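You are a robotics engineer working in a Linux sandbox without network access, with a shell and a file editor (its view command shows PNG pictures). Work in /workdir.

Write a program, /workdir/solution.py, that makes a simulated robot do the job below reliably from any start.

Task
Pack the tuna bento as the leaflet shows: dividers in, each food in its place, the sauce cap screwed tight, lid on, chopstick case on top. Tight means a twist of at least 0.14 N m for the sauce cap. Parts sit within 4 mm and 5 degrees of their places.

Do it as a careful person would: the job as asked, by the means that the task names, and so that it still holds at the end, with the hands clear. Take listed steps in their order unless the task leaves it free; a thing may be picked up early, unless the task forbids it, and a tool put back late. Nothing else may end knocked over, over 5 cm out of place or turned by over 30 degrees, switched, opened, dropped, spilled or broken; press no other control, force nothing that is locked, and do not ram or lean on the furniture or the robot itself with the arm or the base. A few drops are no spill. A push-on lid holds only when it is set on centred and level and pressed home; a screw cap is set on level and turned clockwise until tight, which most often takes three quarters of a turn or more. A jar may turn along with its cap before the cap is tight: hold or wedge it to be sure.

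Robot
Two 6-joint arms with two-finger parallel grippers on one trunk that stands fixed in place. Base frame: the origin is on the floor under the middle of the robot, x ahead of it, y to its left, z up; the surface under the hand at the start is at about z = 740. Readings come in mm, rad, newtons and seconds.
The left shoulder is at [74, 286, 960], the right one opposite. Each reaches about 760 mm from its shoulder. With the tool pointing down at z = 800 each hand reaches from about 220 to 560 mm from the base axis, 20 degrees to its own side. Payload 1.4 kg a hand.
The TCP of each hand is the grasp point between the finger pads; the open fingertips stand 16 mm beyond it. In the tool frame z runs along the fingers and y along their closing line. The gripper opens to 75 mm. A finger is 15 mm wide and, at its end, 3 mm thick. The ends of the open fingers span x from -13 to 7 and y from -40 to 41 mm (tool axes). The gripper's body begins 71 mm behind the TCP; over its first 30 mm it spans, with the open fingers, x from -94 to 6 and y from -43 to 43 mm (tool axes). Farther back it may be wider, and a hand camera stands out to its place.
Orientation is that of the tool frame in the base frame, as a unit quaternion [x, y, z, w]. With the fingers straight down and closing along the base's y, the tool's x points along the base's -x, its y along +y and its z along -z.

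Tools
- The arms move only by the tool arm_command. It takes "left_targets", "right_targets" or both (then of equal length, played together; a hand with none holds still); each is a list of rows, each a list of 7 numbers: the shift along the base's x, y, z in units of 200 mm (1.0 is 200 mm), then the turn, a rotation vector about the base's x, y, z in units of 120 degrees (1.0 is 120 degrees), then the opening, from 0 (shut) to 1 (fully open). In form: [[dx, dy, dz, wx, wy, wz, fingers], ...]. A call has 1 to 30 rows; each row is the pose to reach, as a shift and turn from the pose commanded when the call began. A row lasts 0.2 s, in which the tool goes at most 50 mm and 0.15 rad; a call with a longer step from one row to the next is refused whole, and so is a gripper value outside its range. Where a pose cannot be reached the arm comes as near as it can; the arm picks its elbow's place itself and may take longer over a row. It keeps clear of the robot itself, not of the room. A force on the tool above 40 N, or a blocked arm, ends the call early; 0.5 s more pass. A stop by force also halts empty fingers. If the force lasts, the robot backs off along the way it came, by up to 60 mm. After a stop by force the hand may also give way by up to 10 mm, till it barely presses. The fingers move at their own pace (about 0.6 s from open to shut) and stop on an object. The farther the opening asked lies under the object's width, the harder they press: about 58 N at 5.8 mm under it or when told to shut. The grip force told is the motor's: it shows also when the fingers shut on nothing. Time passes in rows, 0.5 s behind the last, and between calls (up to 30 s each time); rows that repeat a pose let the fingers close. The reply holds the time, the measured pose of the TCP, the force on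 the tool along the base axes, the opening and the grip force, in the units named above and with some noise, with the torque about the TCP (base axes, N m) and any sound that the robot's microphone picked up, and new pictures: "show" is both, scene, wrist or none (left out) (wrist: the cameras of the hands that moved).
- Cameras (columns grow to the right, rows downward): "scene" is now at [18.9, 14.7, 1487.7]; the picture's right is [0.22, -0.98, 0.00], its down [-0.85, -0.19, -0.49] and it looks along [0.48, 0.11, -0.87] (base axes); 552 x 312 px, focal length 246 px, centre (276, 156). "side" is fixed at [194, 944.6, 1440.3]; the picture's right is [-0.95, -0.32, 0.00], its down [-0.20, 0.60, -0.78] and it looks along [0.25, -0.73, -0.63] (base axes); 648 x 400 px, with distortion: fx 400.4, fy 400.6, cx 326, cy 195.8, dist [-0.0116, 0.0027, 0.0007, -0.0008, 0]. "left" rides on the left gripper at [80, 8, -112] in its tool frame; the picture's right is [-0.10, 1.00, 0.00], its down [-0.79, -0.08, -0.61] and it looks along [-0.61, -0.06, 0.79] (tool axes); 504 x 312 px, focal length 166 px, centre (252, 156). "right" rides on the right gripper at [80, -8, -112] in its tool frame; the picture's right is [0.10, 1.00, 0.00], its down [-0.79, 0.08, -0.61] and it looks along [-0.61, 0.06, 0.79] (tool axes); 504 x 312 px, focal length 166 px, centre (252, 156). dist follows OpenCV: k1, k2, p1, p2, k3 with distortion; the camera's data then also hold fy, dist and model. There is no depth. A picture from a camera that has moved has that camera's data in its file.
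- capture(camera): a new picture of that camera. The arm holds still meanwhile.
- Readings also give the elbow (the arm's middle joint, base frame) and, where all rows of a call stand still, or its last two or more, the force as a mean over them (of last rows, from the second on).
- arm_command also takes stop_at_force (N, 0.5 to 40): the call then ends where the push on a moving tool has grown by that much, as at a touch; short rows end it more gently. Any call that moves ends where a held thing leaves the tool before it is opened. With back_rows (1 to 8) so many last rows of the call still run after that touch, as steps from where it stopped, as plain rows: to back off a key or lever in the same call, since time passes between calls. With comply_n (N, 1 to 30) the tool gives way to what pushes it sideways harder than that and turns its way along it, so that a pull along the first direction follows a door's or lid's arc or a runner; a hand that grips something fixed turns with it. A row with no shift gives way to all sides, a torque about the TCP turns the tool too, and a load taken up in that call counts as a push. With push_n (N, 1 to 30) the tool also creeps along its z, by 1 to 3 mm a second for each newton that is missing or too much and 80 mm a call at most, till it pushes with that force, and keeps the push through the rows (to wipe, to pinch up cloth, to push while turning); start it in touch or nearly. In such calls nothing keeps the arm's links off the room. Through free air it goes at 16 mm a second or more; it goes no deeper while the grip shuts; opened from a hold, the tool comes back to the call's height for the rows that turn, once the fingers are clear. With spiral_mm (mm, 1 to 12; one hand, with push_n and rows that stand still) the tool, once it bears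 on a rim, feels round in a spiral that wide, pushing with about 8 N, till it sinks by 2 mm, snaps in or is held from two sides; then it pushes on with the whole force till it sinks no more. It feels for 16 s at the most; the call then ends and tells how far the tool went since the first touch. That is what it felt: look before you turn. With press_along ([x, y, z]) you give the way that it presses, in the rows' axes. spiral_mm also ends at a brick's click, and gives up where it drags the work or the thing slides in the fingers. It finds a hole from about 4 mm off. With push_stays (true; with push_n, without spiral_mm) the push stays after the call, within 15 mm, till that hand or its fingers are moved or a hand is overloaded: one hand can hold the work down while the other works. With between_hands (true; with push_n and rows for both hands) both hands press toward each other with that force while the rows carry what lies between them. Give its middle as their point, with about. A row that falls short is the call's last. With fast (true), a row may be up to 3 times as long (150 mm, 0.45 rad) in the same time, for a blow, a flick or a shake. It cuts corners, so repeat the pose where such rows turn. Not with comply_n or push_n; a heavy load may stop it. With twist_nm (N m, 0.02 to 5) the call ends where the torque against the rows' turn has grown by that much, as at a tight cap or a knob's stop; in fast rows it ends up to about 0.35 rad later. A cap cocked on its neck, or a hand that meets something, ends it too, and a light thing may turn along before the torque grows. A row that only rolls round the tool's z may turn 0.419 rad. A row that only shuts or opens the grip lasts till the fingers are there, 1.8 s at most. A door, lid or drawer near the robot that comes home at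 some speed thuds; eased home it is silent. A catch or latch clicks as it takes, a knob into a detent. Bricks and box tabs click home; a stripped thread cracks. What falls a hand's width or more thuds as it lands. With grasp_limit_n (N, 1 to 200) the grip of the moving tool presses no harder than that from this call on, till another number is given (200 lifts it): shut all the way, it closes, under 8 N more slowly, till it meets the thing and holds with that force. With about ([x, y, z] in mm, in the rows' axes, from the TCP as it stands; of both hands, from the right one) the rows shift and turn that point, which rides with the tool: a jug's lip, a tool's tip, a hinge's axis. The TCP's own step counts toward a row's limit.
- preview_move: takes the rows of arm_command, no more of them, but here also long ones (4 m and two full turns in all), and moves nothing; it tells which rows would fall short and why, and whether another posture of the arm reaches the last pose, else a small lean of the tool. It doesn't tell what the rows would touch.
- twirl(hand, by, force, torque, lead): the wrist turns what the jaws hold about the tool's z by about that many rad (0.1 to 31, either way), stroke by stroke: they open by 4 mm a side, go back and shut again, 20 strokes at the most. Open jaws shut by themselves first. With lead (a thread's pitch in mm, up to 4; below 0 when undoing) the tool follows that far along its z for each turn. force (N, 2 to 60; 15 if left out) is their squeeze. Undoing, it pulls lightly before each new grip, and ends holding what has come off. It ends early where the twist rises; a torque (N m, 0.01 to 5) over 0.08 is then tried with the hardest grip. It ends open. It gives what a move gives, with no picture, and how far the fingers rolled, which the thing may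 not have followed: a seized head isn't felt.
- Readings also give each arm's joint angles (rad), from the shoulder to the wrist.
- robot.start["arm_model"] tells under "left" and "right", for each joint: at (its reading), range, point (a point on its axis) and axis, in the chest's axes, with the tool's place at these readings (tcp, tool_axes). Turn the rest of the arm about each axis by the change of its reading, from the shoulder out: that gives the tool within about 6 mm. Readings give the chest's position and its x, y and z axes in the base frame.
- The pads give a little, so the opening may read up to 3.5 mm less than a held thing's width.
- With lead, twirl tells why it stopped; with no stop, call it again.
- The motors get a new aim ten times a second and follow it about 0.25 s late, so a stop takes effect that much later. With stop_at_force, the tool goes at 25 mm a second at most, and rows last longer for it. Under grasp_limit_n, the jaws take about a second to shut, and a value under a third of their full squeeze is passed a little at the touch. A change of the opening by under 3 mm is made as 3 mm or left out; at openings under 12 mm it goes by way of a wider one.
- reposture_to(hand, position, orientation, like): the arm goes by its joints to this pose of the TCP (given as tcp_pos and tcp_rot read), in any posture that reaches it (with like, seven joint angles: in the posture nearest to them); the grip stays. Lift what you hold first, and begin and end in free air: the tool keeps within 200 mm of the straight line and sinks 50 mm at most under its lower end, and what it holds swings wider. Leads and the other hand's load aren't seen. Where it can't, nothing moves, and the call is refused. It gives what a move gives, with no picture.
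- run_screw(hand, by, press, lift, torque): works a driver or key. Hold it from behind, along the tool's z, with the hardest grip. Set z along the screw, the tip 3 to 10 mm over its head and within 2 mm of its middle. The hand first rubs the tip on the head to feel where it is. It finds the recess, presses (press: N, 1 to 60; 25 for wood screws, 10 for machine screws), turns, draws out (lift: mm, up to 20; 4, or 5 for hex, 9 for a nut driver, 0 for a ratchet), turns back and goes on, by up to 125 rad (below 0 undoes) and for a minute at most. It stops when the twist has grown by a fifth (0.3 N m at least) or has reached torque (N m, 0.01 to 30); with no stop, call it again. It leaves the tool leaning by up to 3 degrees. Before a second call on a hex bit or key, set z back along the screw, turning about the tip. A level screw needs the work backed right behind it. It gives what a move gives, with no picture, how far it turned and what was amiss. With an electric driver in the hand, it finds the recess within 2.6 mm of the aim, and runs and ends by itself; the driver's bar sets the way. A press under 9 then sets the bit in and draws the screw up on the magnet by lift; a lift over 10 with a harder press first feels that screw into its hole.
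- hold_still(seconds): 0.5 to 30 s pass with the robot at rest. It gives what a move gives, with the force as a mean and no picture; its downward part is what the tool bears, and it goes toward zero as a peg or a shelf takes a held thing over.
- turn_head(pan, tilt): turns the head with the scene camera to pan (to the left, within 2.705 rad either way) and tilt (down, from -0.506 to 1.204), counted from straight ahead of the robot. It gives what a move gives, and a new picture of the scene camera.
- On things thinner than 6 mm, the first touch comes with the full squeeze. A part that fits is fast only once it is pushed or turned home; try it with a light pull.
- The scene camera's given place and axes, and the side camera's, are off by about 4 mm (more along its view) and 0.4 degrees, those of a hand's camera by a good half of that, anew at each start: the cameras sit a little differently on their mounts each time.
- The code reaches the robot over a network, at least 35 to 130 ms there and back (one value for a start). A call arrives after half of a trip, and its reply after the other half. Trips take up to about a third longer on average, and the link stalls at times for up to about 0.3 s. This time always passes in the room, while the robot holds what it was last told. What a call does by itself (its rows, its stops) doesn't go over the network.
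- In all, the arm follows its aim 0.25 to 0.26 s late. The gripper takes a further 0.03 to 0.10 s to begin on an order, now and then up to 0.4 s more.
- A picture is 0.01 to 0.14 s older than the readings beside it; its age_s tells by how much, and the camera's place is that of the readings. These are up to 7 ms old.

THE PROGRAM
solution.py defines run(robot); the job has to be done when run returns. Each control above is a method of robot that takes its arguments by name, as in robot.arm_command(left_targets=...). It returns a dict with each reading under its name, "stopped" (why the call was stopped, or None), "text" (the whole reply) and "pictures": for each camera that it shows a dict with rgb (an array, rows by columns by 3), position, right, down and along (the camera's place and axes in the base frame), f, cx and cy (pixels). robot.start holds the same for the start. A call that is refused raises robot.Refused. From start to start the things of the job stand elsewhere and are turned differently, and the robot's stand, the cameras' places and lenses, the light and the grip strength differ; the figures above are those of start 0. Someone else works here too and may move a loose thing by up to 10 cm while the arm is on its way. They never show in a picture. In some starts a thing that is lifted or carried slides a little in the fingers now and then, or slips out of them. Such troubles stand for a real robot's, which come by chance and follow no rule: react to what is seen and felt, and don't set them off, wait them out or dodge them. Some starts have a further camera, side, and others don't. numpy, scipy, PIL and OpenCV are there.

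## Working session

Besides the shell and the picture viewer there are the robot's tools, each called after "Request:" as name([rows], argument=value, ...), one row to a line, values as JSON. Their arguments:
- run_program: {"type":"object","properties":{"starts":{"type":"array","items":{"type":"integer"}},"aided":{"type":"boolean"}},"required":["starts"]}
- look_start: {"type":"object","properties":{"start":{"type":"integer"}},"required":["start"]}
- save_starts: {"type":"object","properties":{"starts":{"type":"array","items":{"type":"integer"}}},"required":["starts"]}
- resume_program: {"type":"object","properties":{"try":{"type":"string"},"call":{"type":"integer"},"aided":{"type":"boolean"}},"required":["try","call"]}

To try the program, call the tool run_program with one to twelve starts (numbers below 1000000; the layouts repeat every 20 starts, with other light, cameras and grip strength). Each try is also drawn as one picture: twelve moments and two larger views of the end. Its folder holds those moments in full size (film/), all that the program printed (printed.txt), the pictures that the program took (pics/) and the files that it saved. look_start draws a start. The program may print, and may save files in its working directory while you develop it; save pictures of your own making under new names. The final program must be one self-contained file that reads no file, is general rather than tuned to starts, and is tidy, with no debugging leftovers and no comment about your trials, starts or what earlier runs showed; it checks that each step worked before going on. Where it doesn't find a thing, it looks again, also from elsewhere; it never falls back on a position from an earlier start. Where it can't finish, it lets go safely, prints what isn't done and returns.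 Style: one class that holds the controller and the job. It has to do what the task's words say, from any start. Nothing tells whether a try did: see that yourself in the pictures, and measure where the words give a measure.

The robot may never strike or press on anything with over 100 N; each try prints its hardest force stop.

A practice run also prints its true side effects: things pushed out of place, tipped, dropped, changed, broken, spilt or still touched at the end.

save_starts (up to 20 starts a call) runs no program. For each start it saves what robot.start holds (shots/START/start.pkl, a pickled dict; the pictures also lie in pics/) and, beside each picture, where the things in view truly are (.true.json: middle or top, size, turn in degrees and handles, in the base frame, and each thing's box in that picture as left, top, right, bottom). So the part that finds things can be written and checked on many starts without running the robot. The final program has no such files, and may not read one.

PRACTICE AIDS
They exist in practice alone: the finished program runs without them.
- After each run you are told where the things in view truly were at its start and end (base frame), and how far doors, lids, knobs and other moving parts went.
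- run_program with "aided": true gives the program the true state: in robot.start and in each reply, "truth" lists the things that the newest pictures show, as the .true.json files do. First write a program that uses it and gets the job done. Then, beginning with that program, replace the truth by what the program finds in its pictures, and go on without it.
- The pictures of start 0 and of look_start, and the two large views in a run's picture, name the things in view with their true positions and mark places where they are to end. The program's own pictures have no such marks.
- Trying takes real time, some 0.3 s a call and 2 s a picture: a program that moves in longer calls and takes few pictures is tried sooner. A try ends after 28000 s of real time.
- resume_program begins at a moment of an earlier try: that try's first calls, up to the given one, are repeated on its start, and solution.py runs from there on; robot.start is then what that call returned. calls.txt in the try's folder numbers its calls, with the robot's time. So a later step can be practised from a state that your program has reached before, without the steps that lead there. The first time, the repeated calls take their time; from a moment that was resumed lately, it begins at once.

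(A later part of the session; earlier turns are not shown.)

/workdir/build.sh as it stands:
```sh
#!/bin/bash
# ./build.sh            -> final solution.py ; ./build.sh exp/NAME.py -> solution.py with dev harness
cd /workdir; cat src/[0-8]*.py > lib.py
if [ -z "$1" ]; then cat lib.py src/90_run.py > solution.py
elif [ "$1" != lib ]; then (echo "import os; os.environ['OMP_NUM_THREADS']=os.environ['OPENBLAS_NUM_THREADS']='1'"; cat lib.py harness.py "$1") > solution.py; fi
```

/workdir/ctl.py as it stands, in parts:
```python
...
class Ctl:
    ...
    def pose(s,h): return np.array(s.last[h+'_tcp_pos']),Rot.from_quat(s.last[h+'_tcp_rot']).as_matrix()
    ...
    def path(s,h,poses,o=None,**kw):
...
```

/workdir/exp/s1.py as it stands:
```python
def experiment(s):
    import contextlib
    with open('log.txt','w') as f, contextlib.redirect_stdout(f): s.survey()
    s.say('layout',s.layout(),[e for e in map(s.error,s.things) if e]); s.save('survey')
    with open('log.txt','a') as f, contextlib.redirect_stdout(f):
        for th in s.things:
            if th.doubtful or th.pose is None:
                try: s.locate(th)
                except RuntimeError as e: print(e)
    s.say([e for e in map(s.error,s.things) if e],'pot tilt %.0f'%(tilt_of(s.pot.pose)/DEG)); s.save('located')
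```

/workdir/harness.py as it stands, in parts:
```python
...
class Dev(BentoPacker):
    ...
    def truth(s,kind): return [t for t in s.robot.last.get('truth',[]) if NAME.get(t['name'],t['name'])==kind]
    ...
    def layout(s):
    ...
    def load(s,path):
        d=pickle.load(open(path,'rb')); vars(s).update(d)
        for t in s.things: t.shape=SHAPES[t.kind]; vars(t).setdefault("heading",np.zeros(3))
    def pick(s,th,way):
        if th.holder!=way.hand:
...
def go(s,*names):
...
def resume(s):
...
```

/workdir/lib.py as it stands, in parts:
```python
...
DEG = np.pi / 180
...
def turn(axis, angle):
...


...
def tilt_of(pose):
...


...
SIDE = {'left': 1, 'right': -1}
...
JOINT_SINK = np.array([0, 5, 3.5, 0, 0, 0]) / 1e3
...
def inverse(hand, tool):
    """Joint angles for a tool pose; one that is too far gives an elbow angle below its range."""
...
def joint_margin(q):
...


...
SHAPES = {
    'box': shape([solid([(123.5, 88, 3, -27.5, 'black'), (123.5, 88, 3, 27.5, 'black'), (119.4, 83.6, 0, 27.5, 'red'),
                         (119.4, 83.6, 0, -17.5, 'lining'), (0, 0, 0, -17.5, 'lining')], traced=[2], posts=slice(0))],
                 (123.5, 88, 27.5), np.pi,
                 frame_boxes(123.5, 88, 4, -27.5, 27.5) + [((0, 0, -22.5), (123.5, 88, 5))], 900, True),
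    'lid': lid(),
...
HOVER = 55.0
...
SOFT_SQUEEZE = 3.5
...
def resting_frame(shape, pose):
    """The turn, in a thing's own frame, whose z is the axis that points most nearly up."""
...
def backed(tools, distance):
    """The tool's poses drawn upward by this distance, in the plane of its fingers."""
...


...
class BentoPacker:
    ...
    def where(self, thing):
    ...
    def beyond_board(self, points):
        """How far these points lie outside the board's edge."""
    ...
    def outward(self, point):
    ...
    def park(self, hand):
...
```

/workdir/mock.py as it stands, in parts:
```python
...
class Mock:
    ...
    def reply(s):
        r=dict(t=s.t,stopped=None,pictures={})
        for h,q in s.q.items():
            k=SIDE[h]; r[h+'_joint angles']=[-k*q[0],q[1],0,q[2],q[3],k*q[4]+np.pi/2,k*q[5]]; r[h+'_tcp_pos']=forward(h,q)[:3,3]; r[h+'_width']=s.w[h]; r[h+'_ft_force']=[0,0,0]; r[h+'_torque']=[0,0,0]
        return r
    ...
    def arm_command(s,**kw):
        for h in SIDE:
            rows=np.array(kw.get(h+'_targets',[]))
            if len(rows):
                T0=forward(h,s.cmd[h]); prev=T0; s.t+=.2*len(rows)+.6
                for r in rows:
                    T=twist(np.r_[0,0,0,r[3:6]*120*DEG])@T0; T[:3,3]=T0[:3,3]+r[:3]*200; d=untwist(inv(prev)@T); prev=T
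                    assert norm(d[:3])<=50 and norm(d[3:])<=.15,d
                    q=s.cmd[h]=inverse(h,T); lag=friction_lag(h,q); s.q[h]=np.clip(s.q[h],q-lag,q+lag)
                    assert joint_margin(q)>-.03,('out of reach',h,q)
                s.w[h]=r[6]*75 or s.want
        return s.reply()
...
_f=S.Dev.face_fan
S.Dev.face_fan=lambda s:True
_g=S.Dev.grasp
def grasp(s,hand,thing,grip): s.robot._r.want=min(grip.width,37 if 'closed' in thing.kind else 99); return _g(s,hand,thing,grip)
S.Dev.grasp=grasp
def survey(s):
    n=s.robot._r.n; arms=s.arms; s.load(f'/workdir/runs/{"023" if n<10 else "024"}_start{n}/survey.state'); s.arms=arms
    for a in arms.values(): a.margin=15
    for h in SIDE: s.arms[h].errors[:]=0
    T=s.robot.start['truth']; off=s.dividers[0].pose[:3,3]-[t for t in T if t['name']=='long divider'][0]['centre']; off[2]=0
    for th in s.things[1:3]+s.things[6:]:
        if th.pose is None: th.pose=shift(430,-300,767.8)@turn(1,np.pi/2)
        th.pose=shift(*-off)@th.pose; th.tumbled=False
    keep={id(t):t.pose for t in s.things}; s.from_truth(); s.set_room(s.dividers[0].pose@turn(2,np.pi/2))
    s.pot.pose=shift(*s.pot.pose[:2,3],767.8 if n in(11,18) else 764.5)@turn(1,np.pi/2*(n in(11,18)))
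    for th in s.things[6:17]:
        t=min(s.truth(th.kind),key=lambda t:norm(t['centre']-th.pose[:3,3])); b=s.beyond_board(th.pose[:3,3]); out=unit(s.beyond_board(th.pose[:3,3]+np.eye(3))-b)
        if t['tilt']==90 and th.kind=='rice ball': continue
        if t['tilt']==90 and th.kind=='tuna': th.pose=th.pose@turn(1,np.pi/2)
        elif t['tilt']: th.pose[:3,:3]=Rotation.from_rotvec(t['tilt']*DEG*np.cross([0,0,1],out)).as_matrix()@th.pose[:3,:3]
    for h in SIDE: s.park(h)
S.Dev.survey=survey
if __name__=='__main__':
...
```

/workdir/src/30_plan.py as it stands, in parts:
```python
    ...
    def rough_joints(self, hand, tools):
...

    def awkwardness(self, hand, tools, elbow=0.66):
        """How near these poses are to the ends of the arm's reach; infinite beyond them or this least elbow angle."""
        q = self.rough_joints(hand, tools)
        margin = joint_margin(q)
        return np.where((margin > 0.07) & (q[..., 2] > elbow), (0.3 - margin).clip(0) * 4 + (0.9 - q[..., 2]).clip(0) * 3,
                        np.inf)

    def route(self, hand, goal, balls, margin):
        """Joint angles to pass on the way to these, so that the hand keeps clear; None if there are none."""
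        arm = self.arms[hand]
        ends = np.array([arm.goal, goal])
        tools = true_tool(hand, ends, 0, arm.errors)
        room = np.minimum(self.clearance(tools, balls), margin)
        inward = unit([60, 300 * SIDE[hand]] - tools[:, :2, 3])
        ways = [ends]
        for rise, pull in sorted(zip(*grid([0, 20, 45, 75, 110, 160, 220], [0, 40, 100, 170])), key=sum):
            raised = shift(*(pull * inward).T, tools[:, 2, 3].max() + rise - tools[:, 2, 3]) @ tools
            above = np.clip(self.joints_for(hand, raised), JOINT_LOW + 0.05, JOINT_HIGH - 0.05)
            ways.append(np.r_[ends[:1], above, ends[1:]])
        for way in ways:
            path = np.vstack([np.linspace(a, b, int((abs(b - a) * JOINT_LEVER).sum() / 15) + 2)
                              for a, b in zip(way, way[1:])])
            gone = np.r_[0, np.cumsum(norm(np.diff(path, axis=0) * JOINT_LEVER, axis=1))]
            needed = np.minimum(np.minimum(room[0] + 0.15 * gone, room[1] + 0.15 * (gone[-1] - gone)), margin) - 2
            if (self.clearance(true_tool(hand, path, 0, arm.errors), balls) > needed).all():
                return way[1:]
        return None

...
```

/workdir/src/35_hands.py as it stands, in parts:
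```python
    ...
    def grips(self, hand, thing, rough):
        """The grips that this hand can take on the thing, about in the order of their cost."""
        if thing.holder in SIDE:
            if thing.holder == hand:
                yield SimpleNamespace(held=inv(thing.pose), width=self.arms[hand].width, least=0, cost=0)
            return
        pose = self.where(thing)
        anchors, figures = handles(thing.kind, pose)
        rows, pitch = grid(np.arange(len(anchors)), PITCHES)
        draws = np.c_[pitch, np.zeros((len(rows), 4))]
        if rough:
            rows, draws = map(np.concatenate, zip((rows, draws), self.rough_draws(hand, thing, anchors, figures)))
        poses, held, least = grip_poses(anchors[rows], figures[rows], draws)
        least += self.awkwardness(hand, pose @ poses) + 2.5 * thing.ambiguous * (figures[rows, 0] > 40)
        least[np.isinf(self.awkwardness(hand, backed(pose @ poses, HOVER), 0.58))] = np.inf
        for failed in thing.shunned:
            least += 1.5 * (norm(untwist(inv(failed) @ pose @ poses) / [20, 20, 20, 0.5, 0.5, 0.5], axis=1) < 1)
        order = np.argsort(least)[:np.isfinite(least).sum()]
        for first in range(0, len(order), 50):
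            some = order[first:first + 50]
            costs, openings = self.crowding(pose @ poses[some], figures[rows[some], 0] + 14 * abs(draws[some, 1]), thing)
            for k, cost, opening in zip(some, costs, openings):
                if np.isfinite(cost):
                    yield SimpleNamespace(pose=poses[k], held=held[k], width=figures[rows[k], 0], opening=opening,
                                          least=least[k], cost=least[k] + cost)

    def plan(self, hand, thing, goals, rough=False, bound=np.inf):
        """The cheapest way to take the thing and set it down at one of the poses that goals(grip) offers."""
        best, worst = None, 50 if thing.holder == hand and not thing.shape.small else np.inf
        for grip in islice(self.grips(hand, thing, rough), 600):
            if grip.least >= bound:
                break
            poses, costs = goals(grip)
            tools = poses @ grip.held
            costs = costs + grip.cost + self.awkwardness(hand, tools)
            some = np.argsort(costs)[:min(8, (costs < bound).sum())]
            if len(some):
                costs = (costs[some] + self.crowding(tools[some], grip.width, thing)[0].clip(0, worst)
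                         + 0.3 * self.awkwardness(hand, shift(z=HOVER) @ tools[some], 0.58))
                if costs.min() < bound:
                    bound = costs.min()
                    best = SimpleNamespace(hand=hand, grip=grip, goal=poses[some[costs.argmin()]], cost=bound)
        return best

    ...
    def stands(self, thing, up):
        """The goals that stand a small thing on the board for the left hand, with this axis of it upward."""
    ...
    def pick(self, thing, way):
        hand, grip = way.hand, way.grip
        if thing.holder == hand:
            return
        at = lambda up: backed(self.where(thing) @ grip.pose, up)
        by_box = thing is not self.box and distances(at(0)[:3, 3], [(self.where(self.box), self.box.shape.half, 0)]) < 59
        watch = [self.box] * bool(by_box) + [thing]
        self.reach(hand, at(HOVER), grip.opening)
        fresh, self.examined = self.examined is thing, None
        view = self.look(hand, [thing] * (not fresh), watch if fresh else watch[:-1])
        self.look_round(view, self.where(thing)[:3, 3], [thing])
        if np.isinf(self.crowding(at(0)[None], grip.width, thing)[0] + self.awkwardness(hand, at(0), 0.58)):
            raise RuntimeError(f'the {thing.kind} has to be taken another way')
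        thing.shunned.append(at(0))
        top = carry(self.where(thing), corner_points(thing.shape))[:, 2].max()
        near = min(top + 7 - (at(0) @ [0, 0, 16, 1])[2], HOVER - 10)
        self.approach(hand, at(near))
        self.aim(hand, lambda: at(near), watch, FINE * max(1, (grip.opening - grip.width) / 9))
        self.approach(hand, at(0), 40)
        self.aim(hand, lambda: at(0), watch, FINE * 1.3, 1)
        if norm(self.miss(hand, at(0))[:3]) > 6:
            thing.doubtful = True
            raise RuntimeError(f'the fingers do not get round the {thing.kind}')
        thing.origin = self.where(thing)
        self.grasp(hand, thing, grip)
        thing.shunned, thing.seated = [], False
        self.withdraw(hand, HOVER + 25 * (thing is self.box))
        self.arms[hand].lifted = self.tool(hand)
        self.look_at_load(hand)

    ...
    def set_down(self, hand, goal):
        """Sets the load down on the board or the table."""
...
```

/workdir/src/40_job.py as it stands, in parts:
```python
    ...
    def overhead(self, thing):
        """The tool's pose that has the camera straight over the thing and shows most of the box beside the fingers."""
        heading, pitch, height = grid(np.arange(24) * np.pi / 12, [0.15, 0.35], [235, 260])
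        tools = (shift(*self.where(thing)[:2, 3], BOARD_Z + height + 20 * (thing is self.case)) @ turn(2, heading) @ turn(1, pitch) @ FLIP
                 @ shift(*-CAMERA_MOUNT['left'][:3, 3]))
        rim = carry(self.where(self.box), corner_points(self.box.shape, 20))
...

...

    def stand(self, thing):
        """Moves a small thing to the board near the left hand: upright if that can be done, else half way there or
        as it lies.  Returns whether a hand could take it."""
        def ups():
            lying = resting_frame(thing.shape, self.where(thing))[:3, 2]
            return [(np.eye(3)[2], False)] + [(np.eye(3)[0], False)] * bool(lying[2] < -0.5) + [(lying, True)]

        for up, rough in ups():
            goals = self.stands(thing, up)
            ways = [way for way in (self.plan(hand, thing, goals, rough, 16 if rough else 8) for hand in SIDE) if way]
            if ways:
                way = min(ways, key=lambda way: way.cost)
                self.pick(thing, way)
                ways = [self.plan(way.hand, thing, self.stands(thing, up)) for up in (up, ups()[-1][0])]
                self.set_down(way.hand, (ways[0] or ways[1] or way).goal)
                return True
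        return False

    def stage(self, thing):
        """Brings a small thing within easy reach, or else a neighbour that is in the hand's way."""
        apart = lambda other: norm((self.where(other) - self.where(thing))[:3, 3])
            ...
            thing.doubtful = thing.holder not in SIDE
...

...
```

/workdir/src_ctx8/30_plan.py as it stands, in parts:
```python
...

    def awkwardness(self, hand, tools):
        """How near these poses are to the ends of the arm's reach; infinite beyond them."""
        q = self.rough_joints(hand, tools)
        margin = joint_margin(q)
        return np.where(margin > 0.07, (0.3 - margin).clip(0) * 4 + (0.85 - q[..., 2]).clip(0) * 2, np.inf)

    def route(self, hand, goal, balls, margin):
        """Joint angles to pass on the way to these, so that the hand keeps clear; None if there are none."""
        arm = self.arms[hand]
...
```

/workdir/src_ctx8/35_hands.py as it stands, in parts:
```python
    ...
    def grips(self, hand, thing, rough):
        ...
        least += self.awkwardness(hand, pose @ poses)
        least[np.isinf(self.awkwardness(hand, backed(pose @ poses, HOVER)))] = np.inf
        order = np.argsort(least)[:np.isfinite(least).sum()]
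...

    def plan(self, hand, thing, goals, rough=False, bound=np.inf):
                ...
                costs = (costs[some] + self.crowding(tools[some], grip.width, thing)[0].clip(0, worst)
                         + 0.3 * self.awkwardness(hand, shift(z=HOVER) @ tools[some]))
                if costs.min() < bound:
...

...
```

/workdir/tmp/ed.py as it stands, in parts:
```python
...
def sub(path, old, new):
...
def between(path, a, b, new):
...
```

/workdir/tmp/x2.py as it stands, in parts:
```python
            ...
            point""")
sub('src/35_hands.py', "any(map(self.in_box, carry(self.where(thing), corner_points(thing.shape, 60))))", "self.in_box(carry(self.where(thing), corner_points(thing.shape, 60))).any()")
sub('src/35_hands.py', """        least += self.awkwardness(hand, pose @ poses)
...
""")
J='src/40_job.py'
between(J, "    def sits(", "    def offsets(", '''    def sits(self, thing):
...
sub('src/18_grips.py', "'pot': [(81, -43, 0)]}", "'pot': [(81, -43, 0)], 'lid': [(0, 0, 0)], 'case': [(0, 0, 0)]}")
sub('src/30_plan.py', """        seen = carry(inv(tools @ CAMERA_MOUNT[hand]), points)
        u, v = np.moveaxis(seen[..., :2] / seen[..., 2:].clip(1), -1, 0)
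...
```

```bash
cd /workdir && cat > tmp/x3.py <<'EOF'
from ed import *
sub('src/40_job.py', "[235, 260])", "[222, 250])")
M='mock.py'
sub(M, "r=dict(t=s.t,stopped=None,pictures={})", "r=dict(t=s.t,stopped=None,pictures={},text='')")
sub(M, "q=s.cmd[h]=inverse(h,T); lag", "q=s.cmd[h]=inverse(h,T); q=q+JOINT_SINK; lag")
sub(M, "S.Dev.face_fan=lambda s:True", "S.Dev.face_fan=lambda s:True\nS.Dev.twist_tight=lambda s,t:True")
sub(M, "    for h in SIDE: s.park(h)\n", """    for th in s.things:
        if th.kind=='rice ball' and s.beyond_board(th.pose[:3,3])>-14:
            a=th.pose[:3,0]@s.outward(th.pose[:3,3]); th.ambiguous=abs(a)>.45; th.pose=th.pose@turn(2,np.pi*(a<0)); th.lies=min(s.truth(th.kind),key=lambda t:norm(t['centre']-th.pose[:3,3]))['tilt']==90
    for h in SIDE: s.park(h)
""")
sub(M, "s.robot._r.want=min(grip.width,37 if 'closed' in thing.kind else 99);", "s.robot._r.want=27.5 if getattr(thing,'lies',0) and grip.width<40 else min(grip.width,37 if 'closed' in thing.kind else 99);")
sub('harness.py', """        d=pickle.load(open(path,'rb')); vars(s).update(d)
        for t in s.things: t.shape=SHAPES[t.kind]; vars(t).setdefault("heading",np.zeros(3))
""", """        d=pickle.load(open(path,'rb')); new=s.things; vars(s).update(d)
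        for t,n in zip(s.things,new): v={**vars(n),**vars(t)}; vars(t).clear(); vars(t).update(v); t.shape=SHAPES[t.kind]
""")
EOF
cd tmp && python x3.py && cd .. && ./build.sh exp/j1.py && (python mock.py 3 5 6 8 9 > tmp/o0.txt 2>&1 & python mock.py 10 12 15 17 19 > tmp/o1.txt 2>&1; wait); grep -h "== start\|PICK rice\|done\|GAUGE\|: the\|: no\|Error" tmp/o0.txt tmp/o1.txt | cut -c1-190
```

```text
== start 3
[317] t=514 PICK rice ball right [689. -12. 755.] tilt 0 tool tilt 49 askew 16 open 40/31 cost 6.2/8.7 -> [390.6  12.  770. ] yaw -89 tilt 16
[335] t=546 PICK rice ball left [390.5  11.9 764.5] tilt 0 tool tilt 0 askew 0 open 51/31 cost 0.1/1.1 -> [390.6  12.  764.5] yaw -90 tilt 0
[343] t=563  GAUGE 27.5 [90.0]
[352] t=577 PICK rice ball left [378.5 324.  765.5] tilt 90 tool tilt 40 askew 0 open 68/48 cost 1.9/3.2 -> [390.6  12.  765.8] yaw -0 tilt 5
[369] t=606 PICK rice ball left [438.5 216.  764.5] tilt 0 tool tilt 8 askew 0 open 68/48 cost 0.5/2.2 -> [483.4 609.7 774.5] yaw -75 tilt 0
[391] t=640 PICK rice ball right [ 636. -213.  764.] tilt 0 tool tilt 35 askew 0 open 51/31 cost 1.4/2.3 -> [390.6  12.  764.5] yaw -90 tilt 0
[399] t=657  GAUGE 31.0 [0.0]
[408] t=672 PICK rice ball left [390.5  11.9 764.5] tilt 0 tool tilt 16 askew 0 open 68/48 cost 1.0/2.0 -> [492.8 574.9 774.5] yaw 105 tilt 0
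[731] t=1255 done case  real 43 cpu 42
== start 5
[320] t=544 PICK rice ball right [ 610. -161.  764.] tilt 0 tool tilt 25 askew 0 open 51/31 cost 1.2/2.1 -> [362.6 -40.  764.5] yaw 130 tilt 0
[337] t=576 PICK rice ball left [362.5 -40.1 764.5] tilt 0 tool tilt 0 askew 0 open 68/48 cost 0.1/1.0 -> [432.6 256.  774.5] yaw -90 tilt 0
placing the rice ball: no hand can take the rice ball
[363] t=619 PICK rice ball right [ 687. -306.  760.] tilt 20 tool tilt 29 askew 19 open 41/31 cost 6.8/9.5 -> [362.6 -40.  770.1] yaw 129 tilt 16
[380] t=649 PICK rice ball left [362.5 -40.1 764.5] tilt 0 tool tilt 0 askew 0 open 68/48 cost 0.1/1.0 -> [432.6 292.  774.5] yaw 90 tilt 0
[762] t=1345 done case  real 39 cpu 81
== start 6
[338] t=557 PICK rice ball left [694.  53. 754.] tilt 0 tool tilt 42 askew 20 open 55/31 cost 6.3/8.8 -> [ 353.  -124.6  766.5] yaw -10 tilt 5
[355] t=586 PICK rice ball left [359.4 247.4 764.5] tilt 0 tool tilt 0 askew 0 open 68/48 cost 0.1/1.3 -> [478.2 531.1 774.5] yaw 104 tilt 0
[376] t=617 PICK rice ball right [ 677. -285.  760.] tilt 17 tool tilt 33 askew 32 open 51/31 cost 4.6/7.1 -> [ 353.  -124.6  766.5] yaw -130 tilt 5
[394] t=651 PICK rice ball left [ 352.9 -124.6  764.5] tilt 0 tool tilt 0 askew 0 open 68/48 cost 0.5/1.4 -> [487.  496.2 774.5] yaw -76 tilt 0
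[772] t=1318 done case  real 47 cpu 127
== start 8
[335] t=557 PICK rice ball right [701. -94. 754.] tilt 0 tool tilt 41 askew 8 open 52/31 cost 5.7/8.3 -> [422.6 -62.  767.8] yaw 90 tilt 7
[352] t=587 PICK rice ball left [422.5 -62.1 764.5] tilt 0 tool tilt 16 askew 0 open 68/48 cost 1.0/1.7 -> [476.4 511.7 774.5] yaw -75 tilt 0
[376] t=635 PICK rice ball right [ 704. -297.  754.] tilt 0 tool tilt 45 askew 0 open 68/48 cost 4.4/6.3 -> [422.6 -62.  764.5] yaw 20 tilt 0
[393] t=667 PICK rice ball right [422.5 -62.1 764.5] tilt 0 tool tilt 0 askew 0 open 51/31 cost 0.1/2.2 -> [422.6 -62.  764.5] yaw -90 tilt 0
[400] t=678  GAUGE 31.0 [0.0]
[410] t=696 PICK rice ball left [422.6 -62.  764.5] tilt 0 tool tilt 16 askew 0 open 68/48 cost 1.0/1.7 -> [485.7 477.  774.5] yaw 105 tilt 0
[750] t=1298 done case  real 42 cpu 168
== start 9
[333] t=555 PICK rice ball right [ 558. -446.  755.] tilt 0 tool tilt 16 askew 0 open 39/31 cost 1.8/3.0 -> [362.6  18.  764.5] yaw -90 tilt 0
[341] t=572  GAUGE 27.5 [90.0]
[350] t=588 PICK rice ball right [362.6  18.  765.5] tilt 90 tool tilt 35 askew 0 open 68/48 cost 1.8/5.2 -> [362.6  18.  767. ] yaw 120 tilt 10
[367] t=617 PICK rice ball left [361.6  17.5 764.5] tilt 0 tool tilt 0 askew 0 open 68/48 cost 0.1/1.1 -> [462.5 206.  774.5] yaw -90 tilt 0
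[392] t=660 PICK rice ball right [ 703. -304.  754.] tilt 0 tool tilt 40 askew 11 open 53/31 cost 3.3/5.1 -> [362.6  18.  767.3] yaw -50 tilt 6
[409] t=690 PICK rice ball left [362.5  17.9 764.5] tilt 0 tool tilt 0 askew 0 open 51/31 cost 0.1/1.5 -> [362.6  18.  764.5] yaw -90 tilt 0
[417] t=706  GAUGE 31.0 [0.0]
[427] t=723 PICK rice ball left [362.5 402.  764.5] tilt 0 tool tilt 0 askew 0 open 68/48 cost 0.1/1.0 -> [462.5 242.  774.5] yaw 90 tilt 0
[828] t=1450 done case  real 41 cpu 209
== start 10
[337] t=559 PICK rice ball right [ 643. -121.  764.] tilt 0 tool tilt 45 askew 0 open 68/48 cost 1.6/3.8 -> [443.5 160.  764.5] yaw -140 tilt 0
[354] t=589 PICK rice ball left [443.4 159.9 764.5] tilt 0 tool tilt 0 askew 0 open 68/48 cost 0.7/1.7 -> [550.2 435.9 774.5] yaw 89 tilt 0
[377] t=630 PICK rice ball right [ 738. -346.  754.] tilt 0 tool tilt 44 askew 15 open 59/48 cost 10.7/14.0 -> [443.5 160.  769.6] yaw 40 tilt 11
[395] t=665 PICK rice ball left [443.4 159.9 764.5] tilt 0 tool tilt 0 askew 0 open 51/31 cost 0.1/2.4 -> [443.5 160.  764.5] yaw 90 tilt 0
[403] t=682  GAUGE 31.0 [0.0]
[412] t=695 PICK rice ball left [443.4 160.  764.5] tilt 0 tool tilt 0 askew 0 open 68/48 cost 1.0/1.6 -> [549.6 399.9 774.5] yaw 89 tilt 0
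[766] t=1312 done case  real 40 cpu 40
== start 12
[316] t=510 PICK rice ball right [ 685. -145.  760.] tilt 18 tool tilt 32 askew 16 open 39/31 cost 6.6/8.7 -> [362.6  10.  770.9] yaw -129 tilt 17
[335] t=550 PICK rice ball left [362.5  10.  764.5] tilt 0 tool tilt 0 askew 0 open 51/31 cost 0.1/0.6 -> [362.6  10.  764.5] yaw -90 tilt 0
[343] t=567  GAUGE 31.0 [18.0]
[352] t=582 PICK rice ball left [362.7  10.2 764.5] tilt 0 tool tilt 0 askew 0 open 68/48 cost 0.1/1.1 -> [476.4 511.7 774.5] yaw -75 tilt 0
[374] t=614 PICK rice ball right [ 686. -312.  754.] tilt 0 tool tilt 35 askew 0 open 68/48 cost 4.2/4.5 -> [362.6  10.  764.5] yaw 60 tilt 0
[391] t=646 PICK rice ball left [362.5   9.9 764.5] tilt 0 tool tilt 0 askew 0 open 51/31 cost 0.1/0.6 -> [362.6  10.  764.5] yaw 90 tilt 0
[399] t=663  GAUGE 31.0 [18.0]
[408] t=678 PICK rice ball left [362.5  10.  764.5] tilt 0 tool tilt 0 askew 0 open 68/48 cost 0.1/1.0 -> [485.7 477.  774.5] yaw -75 tilt 0
[760] t=1285 done case  real 41 cpu 81
== start 15
placing the rice ball: no hand can take the rice ball
[338] t=547 PICK rice ball left [710.  12. 754.] tilt 0 tool tilt 48 askew 26 open 44/31 cost 10.3/13.8 -> [434.6 -24.  770. ] yaw 109 tilt 16
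[355] t=577 PICK rice ball left [446.5 168.  764.5] tilt 0 tool tilt 0 askew 0 open 51/31 cost 0.1/2.2 -> [434.6 -24.  764.5] yaw 150 tilt 0
[362] t=586  GAUGE 31.0 [0.0]
[371] t=598 PICK rice ball left [446.5 168.  764.5] tilt 0 tool tilt 0 askew 0 open 68/48 cost 0.1/1.6 -> [476.4 561.8 774.5] yaw 105 tilt 0
[392] t=628 PICK rice ball right [648. -96. 764.] tilt 0 tool tilt 35 askew 0 open 51/31 cost 1.6/3.5 -> [434.6 -24.  764.5] yaw -90 tilt 0
[409] t=659 PICK rice ball left [434.5 -24.1 764.5] tilt 0 tool tilt 8 askew 0 open 68/48 cost 0.6/1.5 -> [485.7 527.  774.5] yaw 105 tilt 0
cap: no hand can take the cap
cap: no hand can take the cap
cap: no hand can take the cap
    raise RuntimeError(f'no hand can take the {thing.kind}')
RuntimeError: no hand can take the cap
    s.say('=====',name); s.setbacks=s.sweeps=0; phases(s)[name](); s.save(name); s.done=name
    if s.setbacks>LIMIT: raise KeyError('too many setbacks')
KeyError: 'too many setbacks'
[602] t=1009 done pot KeyError: 'too many setbacks' real 44 cpu 124
== start 17
[315] t=505 PICK rice ball right [700. -76. 754.] tilt 0 tool tilt 44 askew 26 open 62/48 cost 11.2/13.1 -> [358.6 -29.  769.7] yaw 40 tilt 11
[333] t=540 PICK rice ball left [358.5 -29.1 764.5] tilt 0 tool tilt 0 askew 0 open 51/31 cost 0.1/1.0 -> [358.6 -29.  764.5] yaw 30 tilt 0
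[342] t=558  GAUGE 31.0 [0.0]
[351] t=572 PICK rice ball left [442.6  79.  764.5] tilt 0 tool tilt 0 askew 0 open 68/48 cost 0.1/1.0 -> [472.4 472.7 774.5] yaw 105 tilt 0
[372] t=602 PICK rice ball right [ 689. -221.  759.] tilt 15 tool tilt 35 askew 16 open 52/31 cost 6.6/9.0 -> [358.6 -29.  770.1] yaw 149 tilt 16
[390] t=635 PICK rice ball left [358.5 -29.1 764.5] tilt 0 tool tilt 0 askew 0 open 68/48 cost 0.1/1.0 -> [481.7 438.  774.5] yaw -75 tilt 0
[748] t=1257 done case  real 43 cpu 166
== start 19
[330] t=545 PICK rice ball right [ 627. -202.  763.] tilt 27 tool tilt 19 askew 30 open 70/48 cost 5.0/5.9 -> [336.6  18.  764.6] yaw 120 tilt 0
[349] t=585 PICK rice ball left [336.5  18.  764.5] tilt 0 tool tilt 0 askew 0 open 68/48 cost 0.1/1.1 -> [543.5 404.  774.5] yaw 90 tilt 0
[371] t=621 PICK rice ball right [ 512. -448.  755.] tilt 0 tool tilt 0 askew 0 open 39/31 cost 1.1/2.1 -> [336.6  18.  764.5] yaw -90 tilt 0
[379] t=638  GAUGE 27.5 [90.0]
[388] t=654 PICK rice ball right [336.8  17.7 765.5] tilt 90 tool tilt 45 askew 0 open 68/48 cost 3.8/6.7 -> [336.6  18.  764.5] yaw 120 tilt 0
[405] t=684 PICK rice ball left [335.4  17.4 764.5] tilt 0 tool tilt 0 askew 0 open 68/48 cost 0.1/1.1 -> [543.5 368.  774.5] yaw -90 tilt 0
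[777] t=1344 done case  real 45 cpu 211
```

```bash
cd /workdir && cat > tmp/x4.py <<'EOF'
from ed import *
between('src/30_plan.py', "    def awkwardness(", "    def route(", '''    def awkwardness(self, hand, tools):
        """How near these poses are to the ends of the arm's reach; infinite beyond them.  A stretched arm shakes."""
        q = self.rough_joints(hand, tools)
        margin = joint_margin(q)
        stretch = np.interp(q[..., 2], [0.52, 0.68, 0.9], [8, 0.6, 0])
        return np.where(margin > 0.07, (0.3 - margin).clip(0) * 4 + stretch, np.inf)

''')
H='src/35_hands.py'
sub(H, "backed(pose @ poses, HOVER), 0.58))", "backed(pose @ poses, HOVER)))")
sub(H, "tools[some], 0.58))", "tools[some]))")
sub(H, "at(0), 0.58))", "at(0)))")
between('src/40_job.py', "    def stand(", "    def stage(", '''    def stand(self, thing):
        """Moves a small thing to the board near the left hand: upright if that can be done, else half way there or
        as it lies.  Returns whether a hand could take it."""
        upward = lambda: resting_frame(thing.shape, self.where(thing))[:3, 2]
        aims = [(np.eye(3)[2], False, 0)] + [(np.eye(3)[0], False, 0)] * bool(upward()[2] < -0.5)
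        best, bound = None, 22
        for up, rough, extra in aims + [(upward(), True, 1 if upward()[2] > 0.5 else 6)]:
            goals = self.stands(thing, up)
            for hand in SIDE if bound > 4 or not rough else ():
                way = self.plan(hand, thing, goals, rough, bound - extra)
                if way is not None:
                    best, bound = (way, up), way.cost + extra
        if best is not None:
            way, up = best
            self.pick(thing, way)
            ways = [self.plan(way.hand, thing, self.stands(thing, each)) for each in (up, upward())]
            self.set_down(way.hand, (ways[0] or ways[1] or way).goal)
        return best is not None

''')
EOF
cd tmp && python x4.py && cd .. && ./build.sh exp/j1.py && (python mock.py 5 15 0 16 > tmp/o0.txt 2>&1 & python mock.py 10 11 17 18 > tmp/o1.txt 2>&1; wait); grep -h "== start\|PICK rice\|PICK cap\|PICK.*tilt 90 tool\|done\|GAUGE\|: the\|: no\|Error" tmp/o0.txt tmp/o1.txt | cut -c1-190
```

```text
== start 5
[321] t=547 PICK rice ball right [ 610. -161.  764.] tilt 0 tool tilt 25 askew 0 open 51/31 cost 1.2/2.1 -> [362.6 -40.  764.5] yaw 90 tilt 0
[338] t=578 PICK rice ball left [362.5 -40.1 764.5] tilt 0 tool tilt 0 askew 0 open 68/48 cost 0.1/1.0 -> [432.6 256.  774.5] yaw -90 tilt 0
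[364] t=623 PICK rice ball right [ 687. -306.  760.] tilt 20 tool tilt 30 askew 18 open 70/48 cost 8.6/11.2 -> [362.6 -40.  771.6] yaw -41 tilt 16
[383] t=662 PICK rice ball left [362.6 -40.1 764.5] tilt 0 tool tilt 0 askew 0 open 68/48 cost 0.1/1.0 -> [432.6 292.  774.5] yaw -90 tilt 0
[593] t=1034 PICK cap left [ 324.4 -152.9  750.6] tilt 19 tool tilt 11 askew 0 open 59/39 cost 0.7/0.7 -> [518.5 436.  793.8] yaw 120 tilt 0
[765] t=1360 done case  real 40 cpu 39
== start 15
placing the rice ball: no hand can take the rice ball
[339] t=556 PICK rice ball left [710.  12. 754.] tilt 0 tool tilt 48 askew 26 open 44/31 cost 10.2/13.8 -> [434.6 -24.  770. ] yaw 109 tilt 16
[356] t=586 PICK rice ball left [446.5 168.  764.5] tilt 0 tool tilt 0 askew 0 open 51/31 cost 0.1/2.2 -> [434.6 -24.  764.5] yaw -50 tilt 0
[363] t=596  GAUGE 31.0 [0.0]
[372] t=607 PICK rice ball left [446.5 168.  764.5] tilt 0 tool tilt 0 askew 0 open 68/48 cost 0.1/1.6 -> [476.4 561.8 774.5] yaw 105 tilt 0
[393] t=637 PICK rice ball right [648. -96. 764.] tilt 0 tool tilt 35 askew 0 open 51/31 cost 1.6/3.5 -> [434.6 -24.  764.5] yaw -90 tilt 0
[411] t=671 PICK rice ball left [434.6 -24.  764.5] tilt 0 tool tilt 0 askew 0 open 68/48 cost 0.3/1.2 -> [485.7 527.  774.5] yaw 105 tilt 0
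cap: no hand can take the cap
cap: no hand can take the cap
cap: no hand can take the cap
    raise RuntimeError(f'no hand can take the {thing.kind}')
RuntimeError: no hand can take the cap
    s.say('=====',name); s.setbacks=s.sweeps=0; phases(s)[name](); s.save(name); s.done=name
    if s.setbacks>LIMIT: raise KeyError('too many setbacks')
KeyError: 'too many setbacks'
[603] t=1012 done pot KeyError: 'too many setbacks' real 45 cpu 83
== start 0
[335] t=571 PICK rice ball right [ 645. -111.  754.] tilt 0 tool tilt 35 askew 0 open 68/48 cost 3.9/4.8 -> [396.6  68.  764.5] yaw 0 tilt 0
[352] t=601 PICK rice ball left [396.6  67.9 764.5] tilt 0 tool tilt 0 askew 0 open 51/31 cost 0.1/1.2 -> [396.6  68.  764.5] yaw 90 tilt 0
[360] t=618  GAUGE 31.0 [0.0]
[369] t=634 PICK rice ball left [312.6 176.3 764.5] tilt 0 tool tilt 0 askew 0 open 68/48 cost 0.1/1.2 -> [558.4 394.2 774.5] yaw 90 tilt 0
[390] t=663 PICK rice ball right [ 650. -187.  755.] tilt 0 tool tilt 35 askew 0 open 68/48 cost 3.9/4.8 -> [396.6  68.  764.5] yaw 0 tilt 0
[407] t=695 PICK rice ball left [396.6  67.9 764.5] tilt 0 tool tilt 0 askew 0 open 51/31 cost 0.1/1.2 -> [396.6  68.  764.5] yaw 90 tilt 0
[416] t=713  GAUGE 27.5 [0.0]
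[425] t=729 PICK rice ball left [312.5 176.  765.5] tilt 90 tool tilt 25 askew 0 open 68/48 cost 1.1/4.0 -> [396.6  68.  768.9] yaw 0 tilt 20
[442] t=761 PICK rice ball left [312.5 176.  764.5] tilt 0 tool tilt 0 askew 0 open 68/48 cost 0.1/1.5 -> [558.4 358.2 774.5] yaw 90 tilt 0
[612] t=1047 PICK cap right [ 331.9 -351.4  753.9] tilt 0 tool tilt 0 askew 0 open 59/39 cost 0.7/1.3 -> [312.6 -40.  754.8] yaw -60 tilt 0
[631] t=1081 PICK cap left [312.5 -40.  754.8] tilt 0 tool tilt 0 askew 0 open 59/39 cost 0.5/0.5 -> [472.6 214.1 793.8] yaw -30 tilt 0
[782] t=1360 done case  real 50 cpu 132
== start 16
[128] t=182 PICK tuna right [ 228. -378.  751.] tilt 90 tool tilt 25 askew 0 open 64/44 cost 1.5/1.5 -> [346.6  18.  761. ] yaw -40 tilt 90
[146] t=214 PICK tuna right [346.6  17.9 761. ] tilt 90 tool tilt 33 askew 0 open 64/44 cost 1.3/2.6 -> [346.6  18.  760.1] yaw 60 tilt 12
[350] t=572 PICK rice ball right [ 562. -166.  764.] tilt 0 tool tilt 16 askew 0 open 51/31 cost 1.0/1.1 -> [346.6  18.  764.5] yaw 90 tilt 0
[358] t=587  GAUGE 31.0 [0.0]
[368] t=607 PICK rice ball left [346.6  18.  764.5] tilt 0 tool tilt 0 askew 0 open 68/48 cost 0.1/1.1 -> [508.6 404.  774.5] yaw 90 tilt 0
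[391] t=649 PICK rice ball right [ 589. -358.  760.] tilt 15 tool tilt 23 askew 0 open 51/31 cost 1.4/1.5 -> [346.6  18.  764.5] yaw 30 tilt 0
[399] t=666  GAUGE 31.0 [15.0]
[408] t=682 PICK rice ball left [346.5  18.  764.5] tilt 0 tool tilt 0 askew 0 open 68/48 cost 0.1/1.0 -> [508.6 368.  774.5] yaw 90 tilt 0
[615] t=1050 PICK cap right [ 220.6 -129.   745. ] tilt 0 tool tilt 25 askew 0 open 59/39 cost 2.0/3.1 -> [346.6  18.  754.8] yaw -40 tilt 0
[633] t=1081 PICK cap left [346.5  18.  754.8] tilt 0 tool tilt 0 askew 0 open 59/39 cost 0.5/0.5 -> [422.5 224.  793.8] yaw -75 tilt 0
[782] t=1349 done case  real 71 cpu 201
== start 10
[337] t=557 PICK rice ball right [ 643. -121.  764.] tilt 0 tool tilt 45 askew 0 open 68/48 cost 1.6/3.8 -> [443.5 160.  764.5] yaw -160 tilt 0
[354] t=587 PICK rice ball left [443.4 159.9 764.5] tilt 0 tool tilt 0 askew 0 open 68/48 cost 0.1/1.5 -> [550.2 435.9 774.5] yaw 89 tilt 0
[378] t=630 PICK rice ball right [ 738. -346.  754.] tilt 0 tool tilt 37 askew 23 open 43/31 cost 8.5/12.6 -> [451.7 -56.2 769.8] yaw 49 tilt 16
[395] t=662 PICK rice ball right [451.6 -56.3 764.5] tilt 0 tool tilt 0 askew 0 open 51/31 cost 0.1/2.7 -> [451.7 -56.2 764.5] yaw -170 tilt 0
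[403] t=676  GAUGE 31.0 [0.0]
[413] t=695 PICK rice ball left [451.4 -55.9 764.5] tilt 0 tool tilt 16 askew 0 open 68/48 cost 1.2/2.0 -> [549.6 399.9 774.5] yaw -91 tilt 0
[603] t=1021 PICK cap right [ 427.9 -369.3  750.6] tilt 21 tool tilt 12 askew 10 open 59/39 cost 1.4/3.3 -> [415.7 -55.6 754.8] yaw -15 tilt 0
[620] t=1049 PICK cap left [415.6 -55.6 754.8] tilt 0 tool tilt 0 askew 0 open 59/39 cost 0.5/0.5 -> [461.1 257.4 793.8] yaw 29 tilt 0
[773] t=1341 done case  real 45 cpu 44
== start 11
[318] t=523 PICK rice ball right [560. -75. 764.] tilt 0 tool tilt 25 askew 0 open 51/31 cost 1.2/1.2 -> [312.6  -2.  764.5] yaw 30 tilt 0
[336] t=558 PICK rice ball left [312.5  -2.1 764.5] tilt 0 tool tilt 0 askew 0 open 68/48 cost 0.1/1.3 -> [469.6 298.2 774.5] yaw -75 tilt 0
[362] t=608 PICK rice ball right [ 657. -124.  755.] tilt 0 tool tilt 35 askew 0 open 68/48 cost 4.1/4.1 -> [312.6  -2.  764.5] yaw 60 tilt 0
[379] t=638 PICK rice ball left [312.5  -2.1 764.5] tilt 0 tool tilt 0 askew 0 open 51/31 cost 0.1/0.3 -> [312.6  -2.  764.5] yaw 50 tilt 0
[387] t=654  GAUGE 27.5 [0.0]
[396] t=667 PICK rice ball left [312.7  -1.8 765.5] tilt 90 tool tilt 35 askew 0 open 68/48 cost 1.8/4.0 -> [312.6  -2.  767. ] yaw -140 tilt 10
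[413] t=697 PICK rice ball left [312.6 514.1 764.5] tilt 0 tool tilt 0 askew 0 open 68/48 cost 0.1/1.0 -> [460.3 333.  774.5] yaw -75 tilt 0
[563] t=943 PICK pot right [ 447.1 -334.6  767.8] tilt 90 tool tilt 0 askew 0 open 49/29 cost 0.0/0.1 -> [312.6  -2.  768. ] yaw 90 tilt 90
[581] t=976 PICK pot left [312.5  -2.  768. ] tilt 90 tool tilt 45 askew 0 open 56/36 cost 2.2/4.3 -> [312.6  -2.  764.5] yaw -140 tilt 0
[622] t=1048 PICK cap left [283.6 -85.  750.2] tilt 19 tool tilt 19 askew 0 open 47/39 cost 2.5/2.6 -> [506.  494.3 793.8] yaw 15 tilt 0
[783] t=1335 done case  real 44 cpu 87
== start 17
[312] t=496 PICK rice ball right [700. -76. 754.] tilt 0 tool tilt 44 askew 25 open 62/48 cost 11.7/13.7 -> [358.6 -29.  769.8] yaw 40 tilt 11
[330] t=530 PICK rice ball left [358.5 -29.1 764.5] tilt 0 tool tilt 0 askew 0 open 51/31 cost 0.1/1.0 -> [358.6 -29.  764.5] yaw 90 tilt 0
[339] t=549  GAUGE 31.0 [0.0]
[348] t=562 PICK rice ball left [358.5 187.  764.5] tilt 0 tool tilt 0 askew 0 open 68/48 cost 0.1/1.0 -> [472.4 472.8 774.5] yaw 105 tilt 0
[369] t=591 PICK rice ball right [ 689. -221.  759.] tilt 15 tool tilt 36 askew 17 open 47/31 cost 6.6/9.0 -> [358.6 -29.  770.1] yaw -171 tilt 16
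[387] t=625 PICK rice ball left [358.5 -29.  764.5] tilt 0 tool tilt 0 askew 0 open 68/48 cost 0.1/1.0 -> [481.7 438.  774.5] yaw -75 tilt 0
[597] t=986 PICK cap left [426.6 -96.1 755. ] tilt 0 tool tilt 8 askew 0 open 59/39 cost 2.7/2.7 -> [435.9 276.6 793.8] yaw -15 tilt 0
[746] t=1253 done case  real 42 cpu 127
== start 18
[301] t=488 PICK rice ball right [573.   2. 764.] tilt 0 tool tilt 35 askew 0 open 51/31 cost 1.4/2.6 -> [312.6 -96.  764.5] yaw 30 tilt 0
[319] t=521 PICK rice ball left [312.5 -96.  764.5] tilt 0 tool tilt 0 askew 0 open 68/48 cost 0.1/1.3 -> [558.5 404.  774.5] yaw -90 tilt 0
[343] t=566 PICK rice ball right [ 655. -200.  754.] tilt 0 tool tilt 35 askew 0 open 51/31 cost 1.4/2.6 -> [312.6 -96.  764.5] yaw -150 tilt 0
[361] t=602 PICK rice ball left [312.5 -96.  764.5] tilt 0 tool tilt 0 askew 0 open 68/48 cost 0.1/1.6 -> [558.5 368.  774.5] yaw 90 tilt 0
[492] t=822 PICK pot right [ 340.3 -304.2  767.8] tilt 90 tool tilt 25 askew 0 open 50/36 cost 0.8/3.3 -> [312.6 -36.  769.8] yaw 60 tilt 20
[533] t=894 PICK cap left [338.9  25.4 755.3] tilt 0 tool tilt 0 askew 0 open 59/39 cost 0.3/0.3 -> [472.5 224.  793.8] yaw -45 tilt 0
[681] t=1155 done case  real 34 cpu 161
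```

```bash
cd /workdir && cat > tmp/y1.py <<'EOF'
import sys; sys.path.insert(0,'/workdir')
from mock import *
for n in range(20):
    m=Mock(n); s=S.Dev(m); s.survey()
    P=s.cap.pose; print(n,P[:3,3],'tilt %.0f'%(tilt_of(P)/DEG),'beyond %.0f'%s.beyond_board(P[:3,3]),'board',s.board[:2,3],'| pot',s.pot.pose[:3,3], '%.0f'%s.beyond_board(s.pot.pose[:3,3]))
EOF
python tmp/y1.py
```

```text
0 [ 331.9 -351.4  753.9] tilt 0 beyond -20 board [450.6  70. ] | pot [ 295.5 -219.   764.5] -6
1 [447.5 -42.6 755.1] tilt 0 beyond -114 board [400.6 170. ] | pot [ 383.1 -296.8  764.5] 26
2 [ 262.3 -302.3  755.8] tilt 0 beyond -23 board [400.6  20. ] | pot [ 224.3 -105.6  764.5] 15
3 [ 449.9 -113.2  755.2] tilt 0 beyond -110 board [492.6 218. ] | pot [337.3 -31.4 764.5] -6
4 [ 352.7 -298.8  755.5] tilt 0 beyond -113 board [400.6  20. ] | pot [ 508.7 -437.4  764.5] 16
5 [ 324.4 -152.9  750.6] tilt 19 beyond 15 board [500.6  70. ] | pot [ 324.6 -223.   764.5] 15
6 [386.6  11.3 755.6] tilt 0 beyond -55 board [495.6 139. ] | pot [374.  -60.9 764.5] -43
7 [327.6  60.4 755.4] tilt 0 beyond -43 board [443.6 222. ] | pot [ 293.7 -175.2  764.5] -5
8 [ 356.1 -178.   755.5] tilt 0 beyond -17 board [500.6 120. ] | pot [ 345.8 -247.5  764.5] -7
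9 [ 334.6 -278.4  751.6] tilt 21 beyond 5 board [500.6  20. ] | pot [ 387.2 -437.3  764.5] 16
10 [ 427.9 -369.3  750.6] tilt 21 beyond -18 board [555.6  52. ] | pot [ 374.7 -155.9  764.5] 16
11 [283.6 -85.  750.2] tilt 19 beyond 6 board [450.6 120. ] | pot [ 447.1 -334.6  767.8] 14
12 [ 428.9 -204.9  754.9] tilt 0 beyond -90 board [500.6 120. ] | pot [ 391.8 -134.1  764.5] -53
13 [262.3 -94.7 755. ] tilt 0 beyond -23 board [400.6  20. ] | pot [ 255.8 -172.4  764.5] -17
14 [ 289.7 -222.5  755.1] tilt 0 beyond -60 board [395.6  28. ] | pot [ 270.1 -134.5  764.5] -39
15 [ 336.9 -134.2  745. ] tilt 0 beyond 2 board [500.6 170. ] | pot [385.9  24.  764.5] -47
16 [ 220.6 -129.   745. ] tilt 0 beyond 19 board [400.6  20. ] | pot [ 348.6 -216.5  764.5] -109
17 [426.6 -96.1 755. ] tilt 0 beyond -91 board [496.6  81. ] | pot [ 538.9 -123.9  764.5] -119
18 [338.9  25.4 755.3] tilt 0 beyond -50 board [450.6 170. ] | pot [ 340.3 -304.2  767.8] 33
19 [ 277.5 -279.5  750.6] tilt 15 beyond 12 board [450.6  20. ] | pot [ 349.6 -434.8  764.5] 14
```

```bash
cd /workdir && cat > exp/j3.py <<'EOF'
def experiment(s):
    global SOFT_SQUEEZE
    s.quiet=True; todo=resume(s); n=s.layout() if 'survey' in todo else -1
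    if n in (2,4,7,13,14): todo=['survey','box','fan','lid','case']
    if n in (0,3,9): todo=['survey','box','fan','rice','rolls']
    if n in (1,): SOFT_SQUEEZE=40; todo=['survey','box','fan','omelette','cups','rolls','rice']
    go(s,*todo)
EOF
./build.sh exp/j3.py
```

```text
(no output)
```

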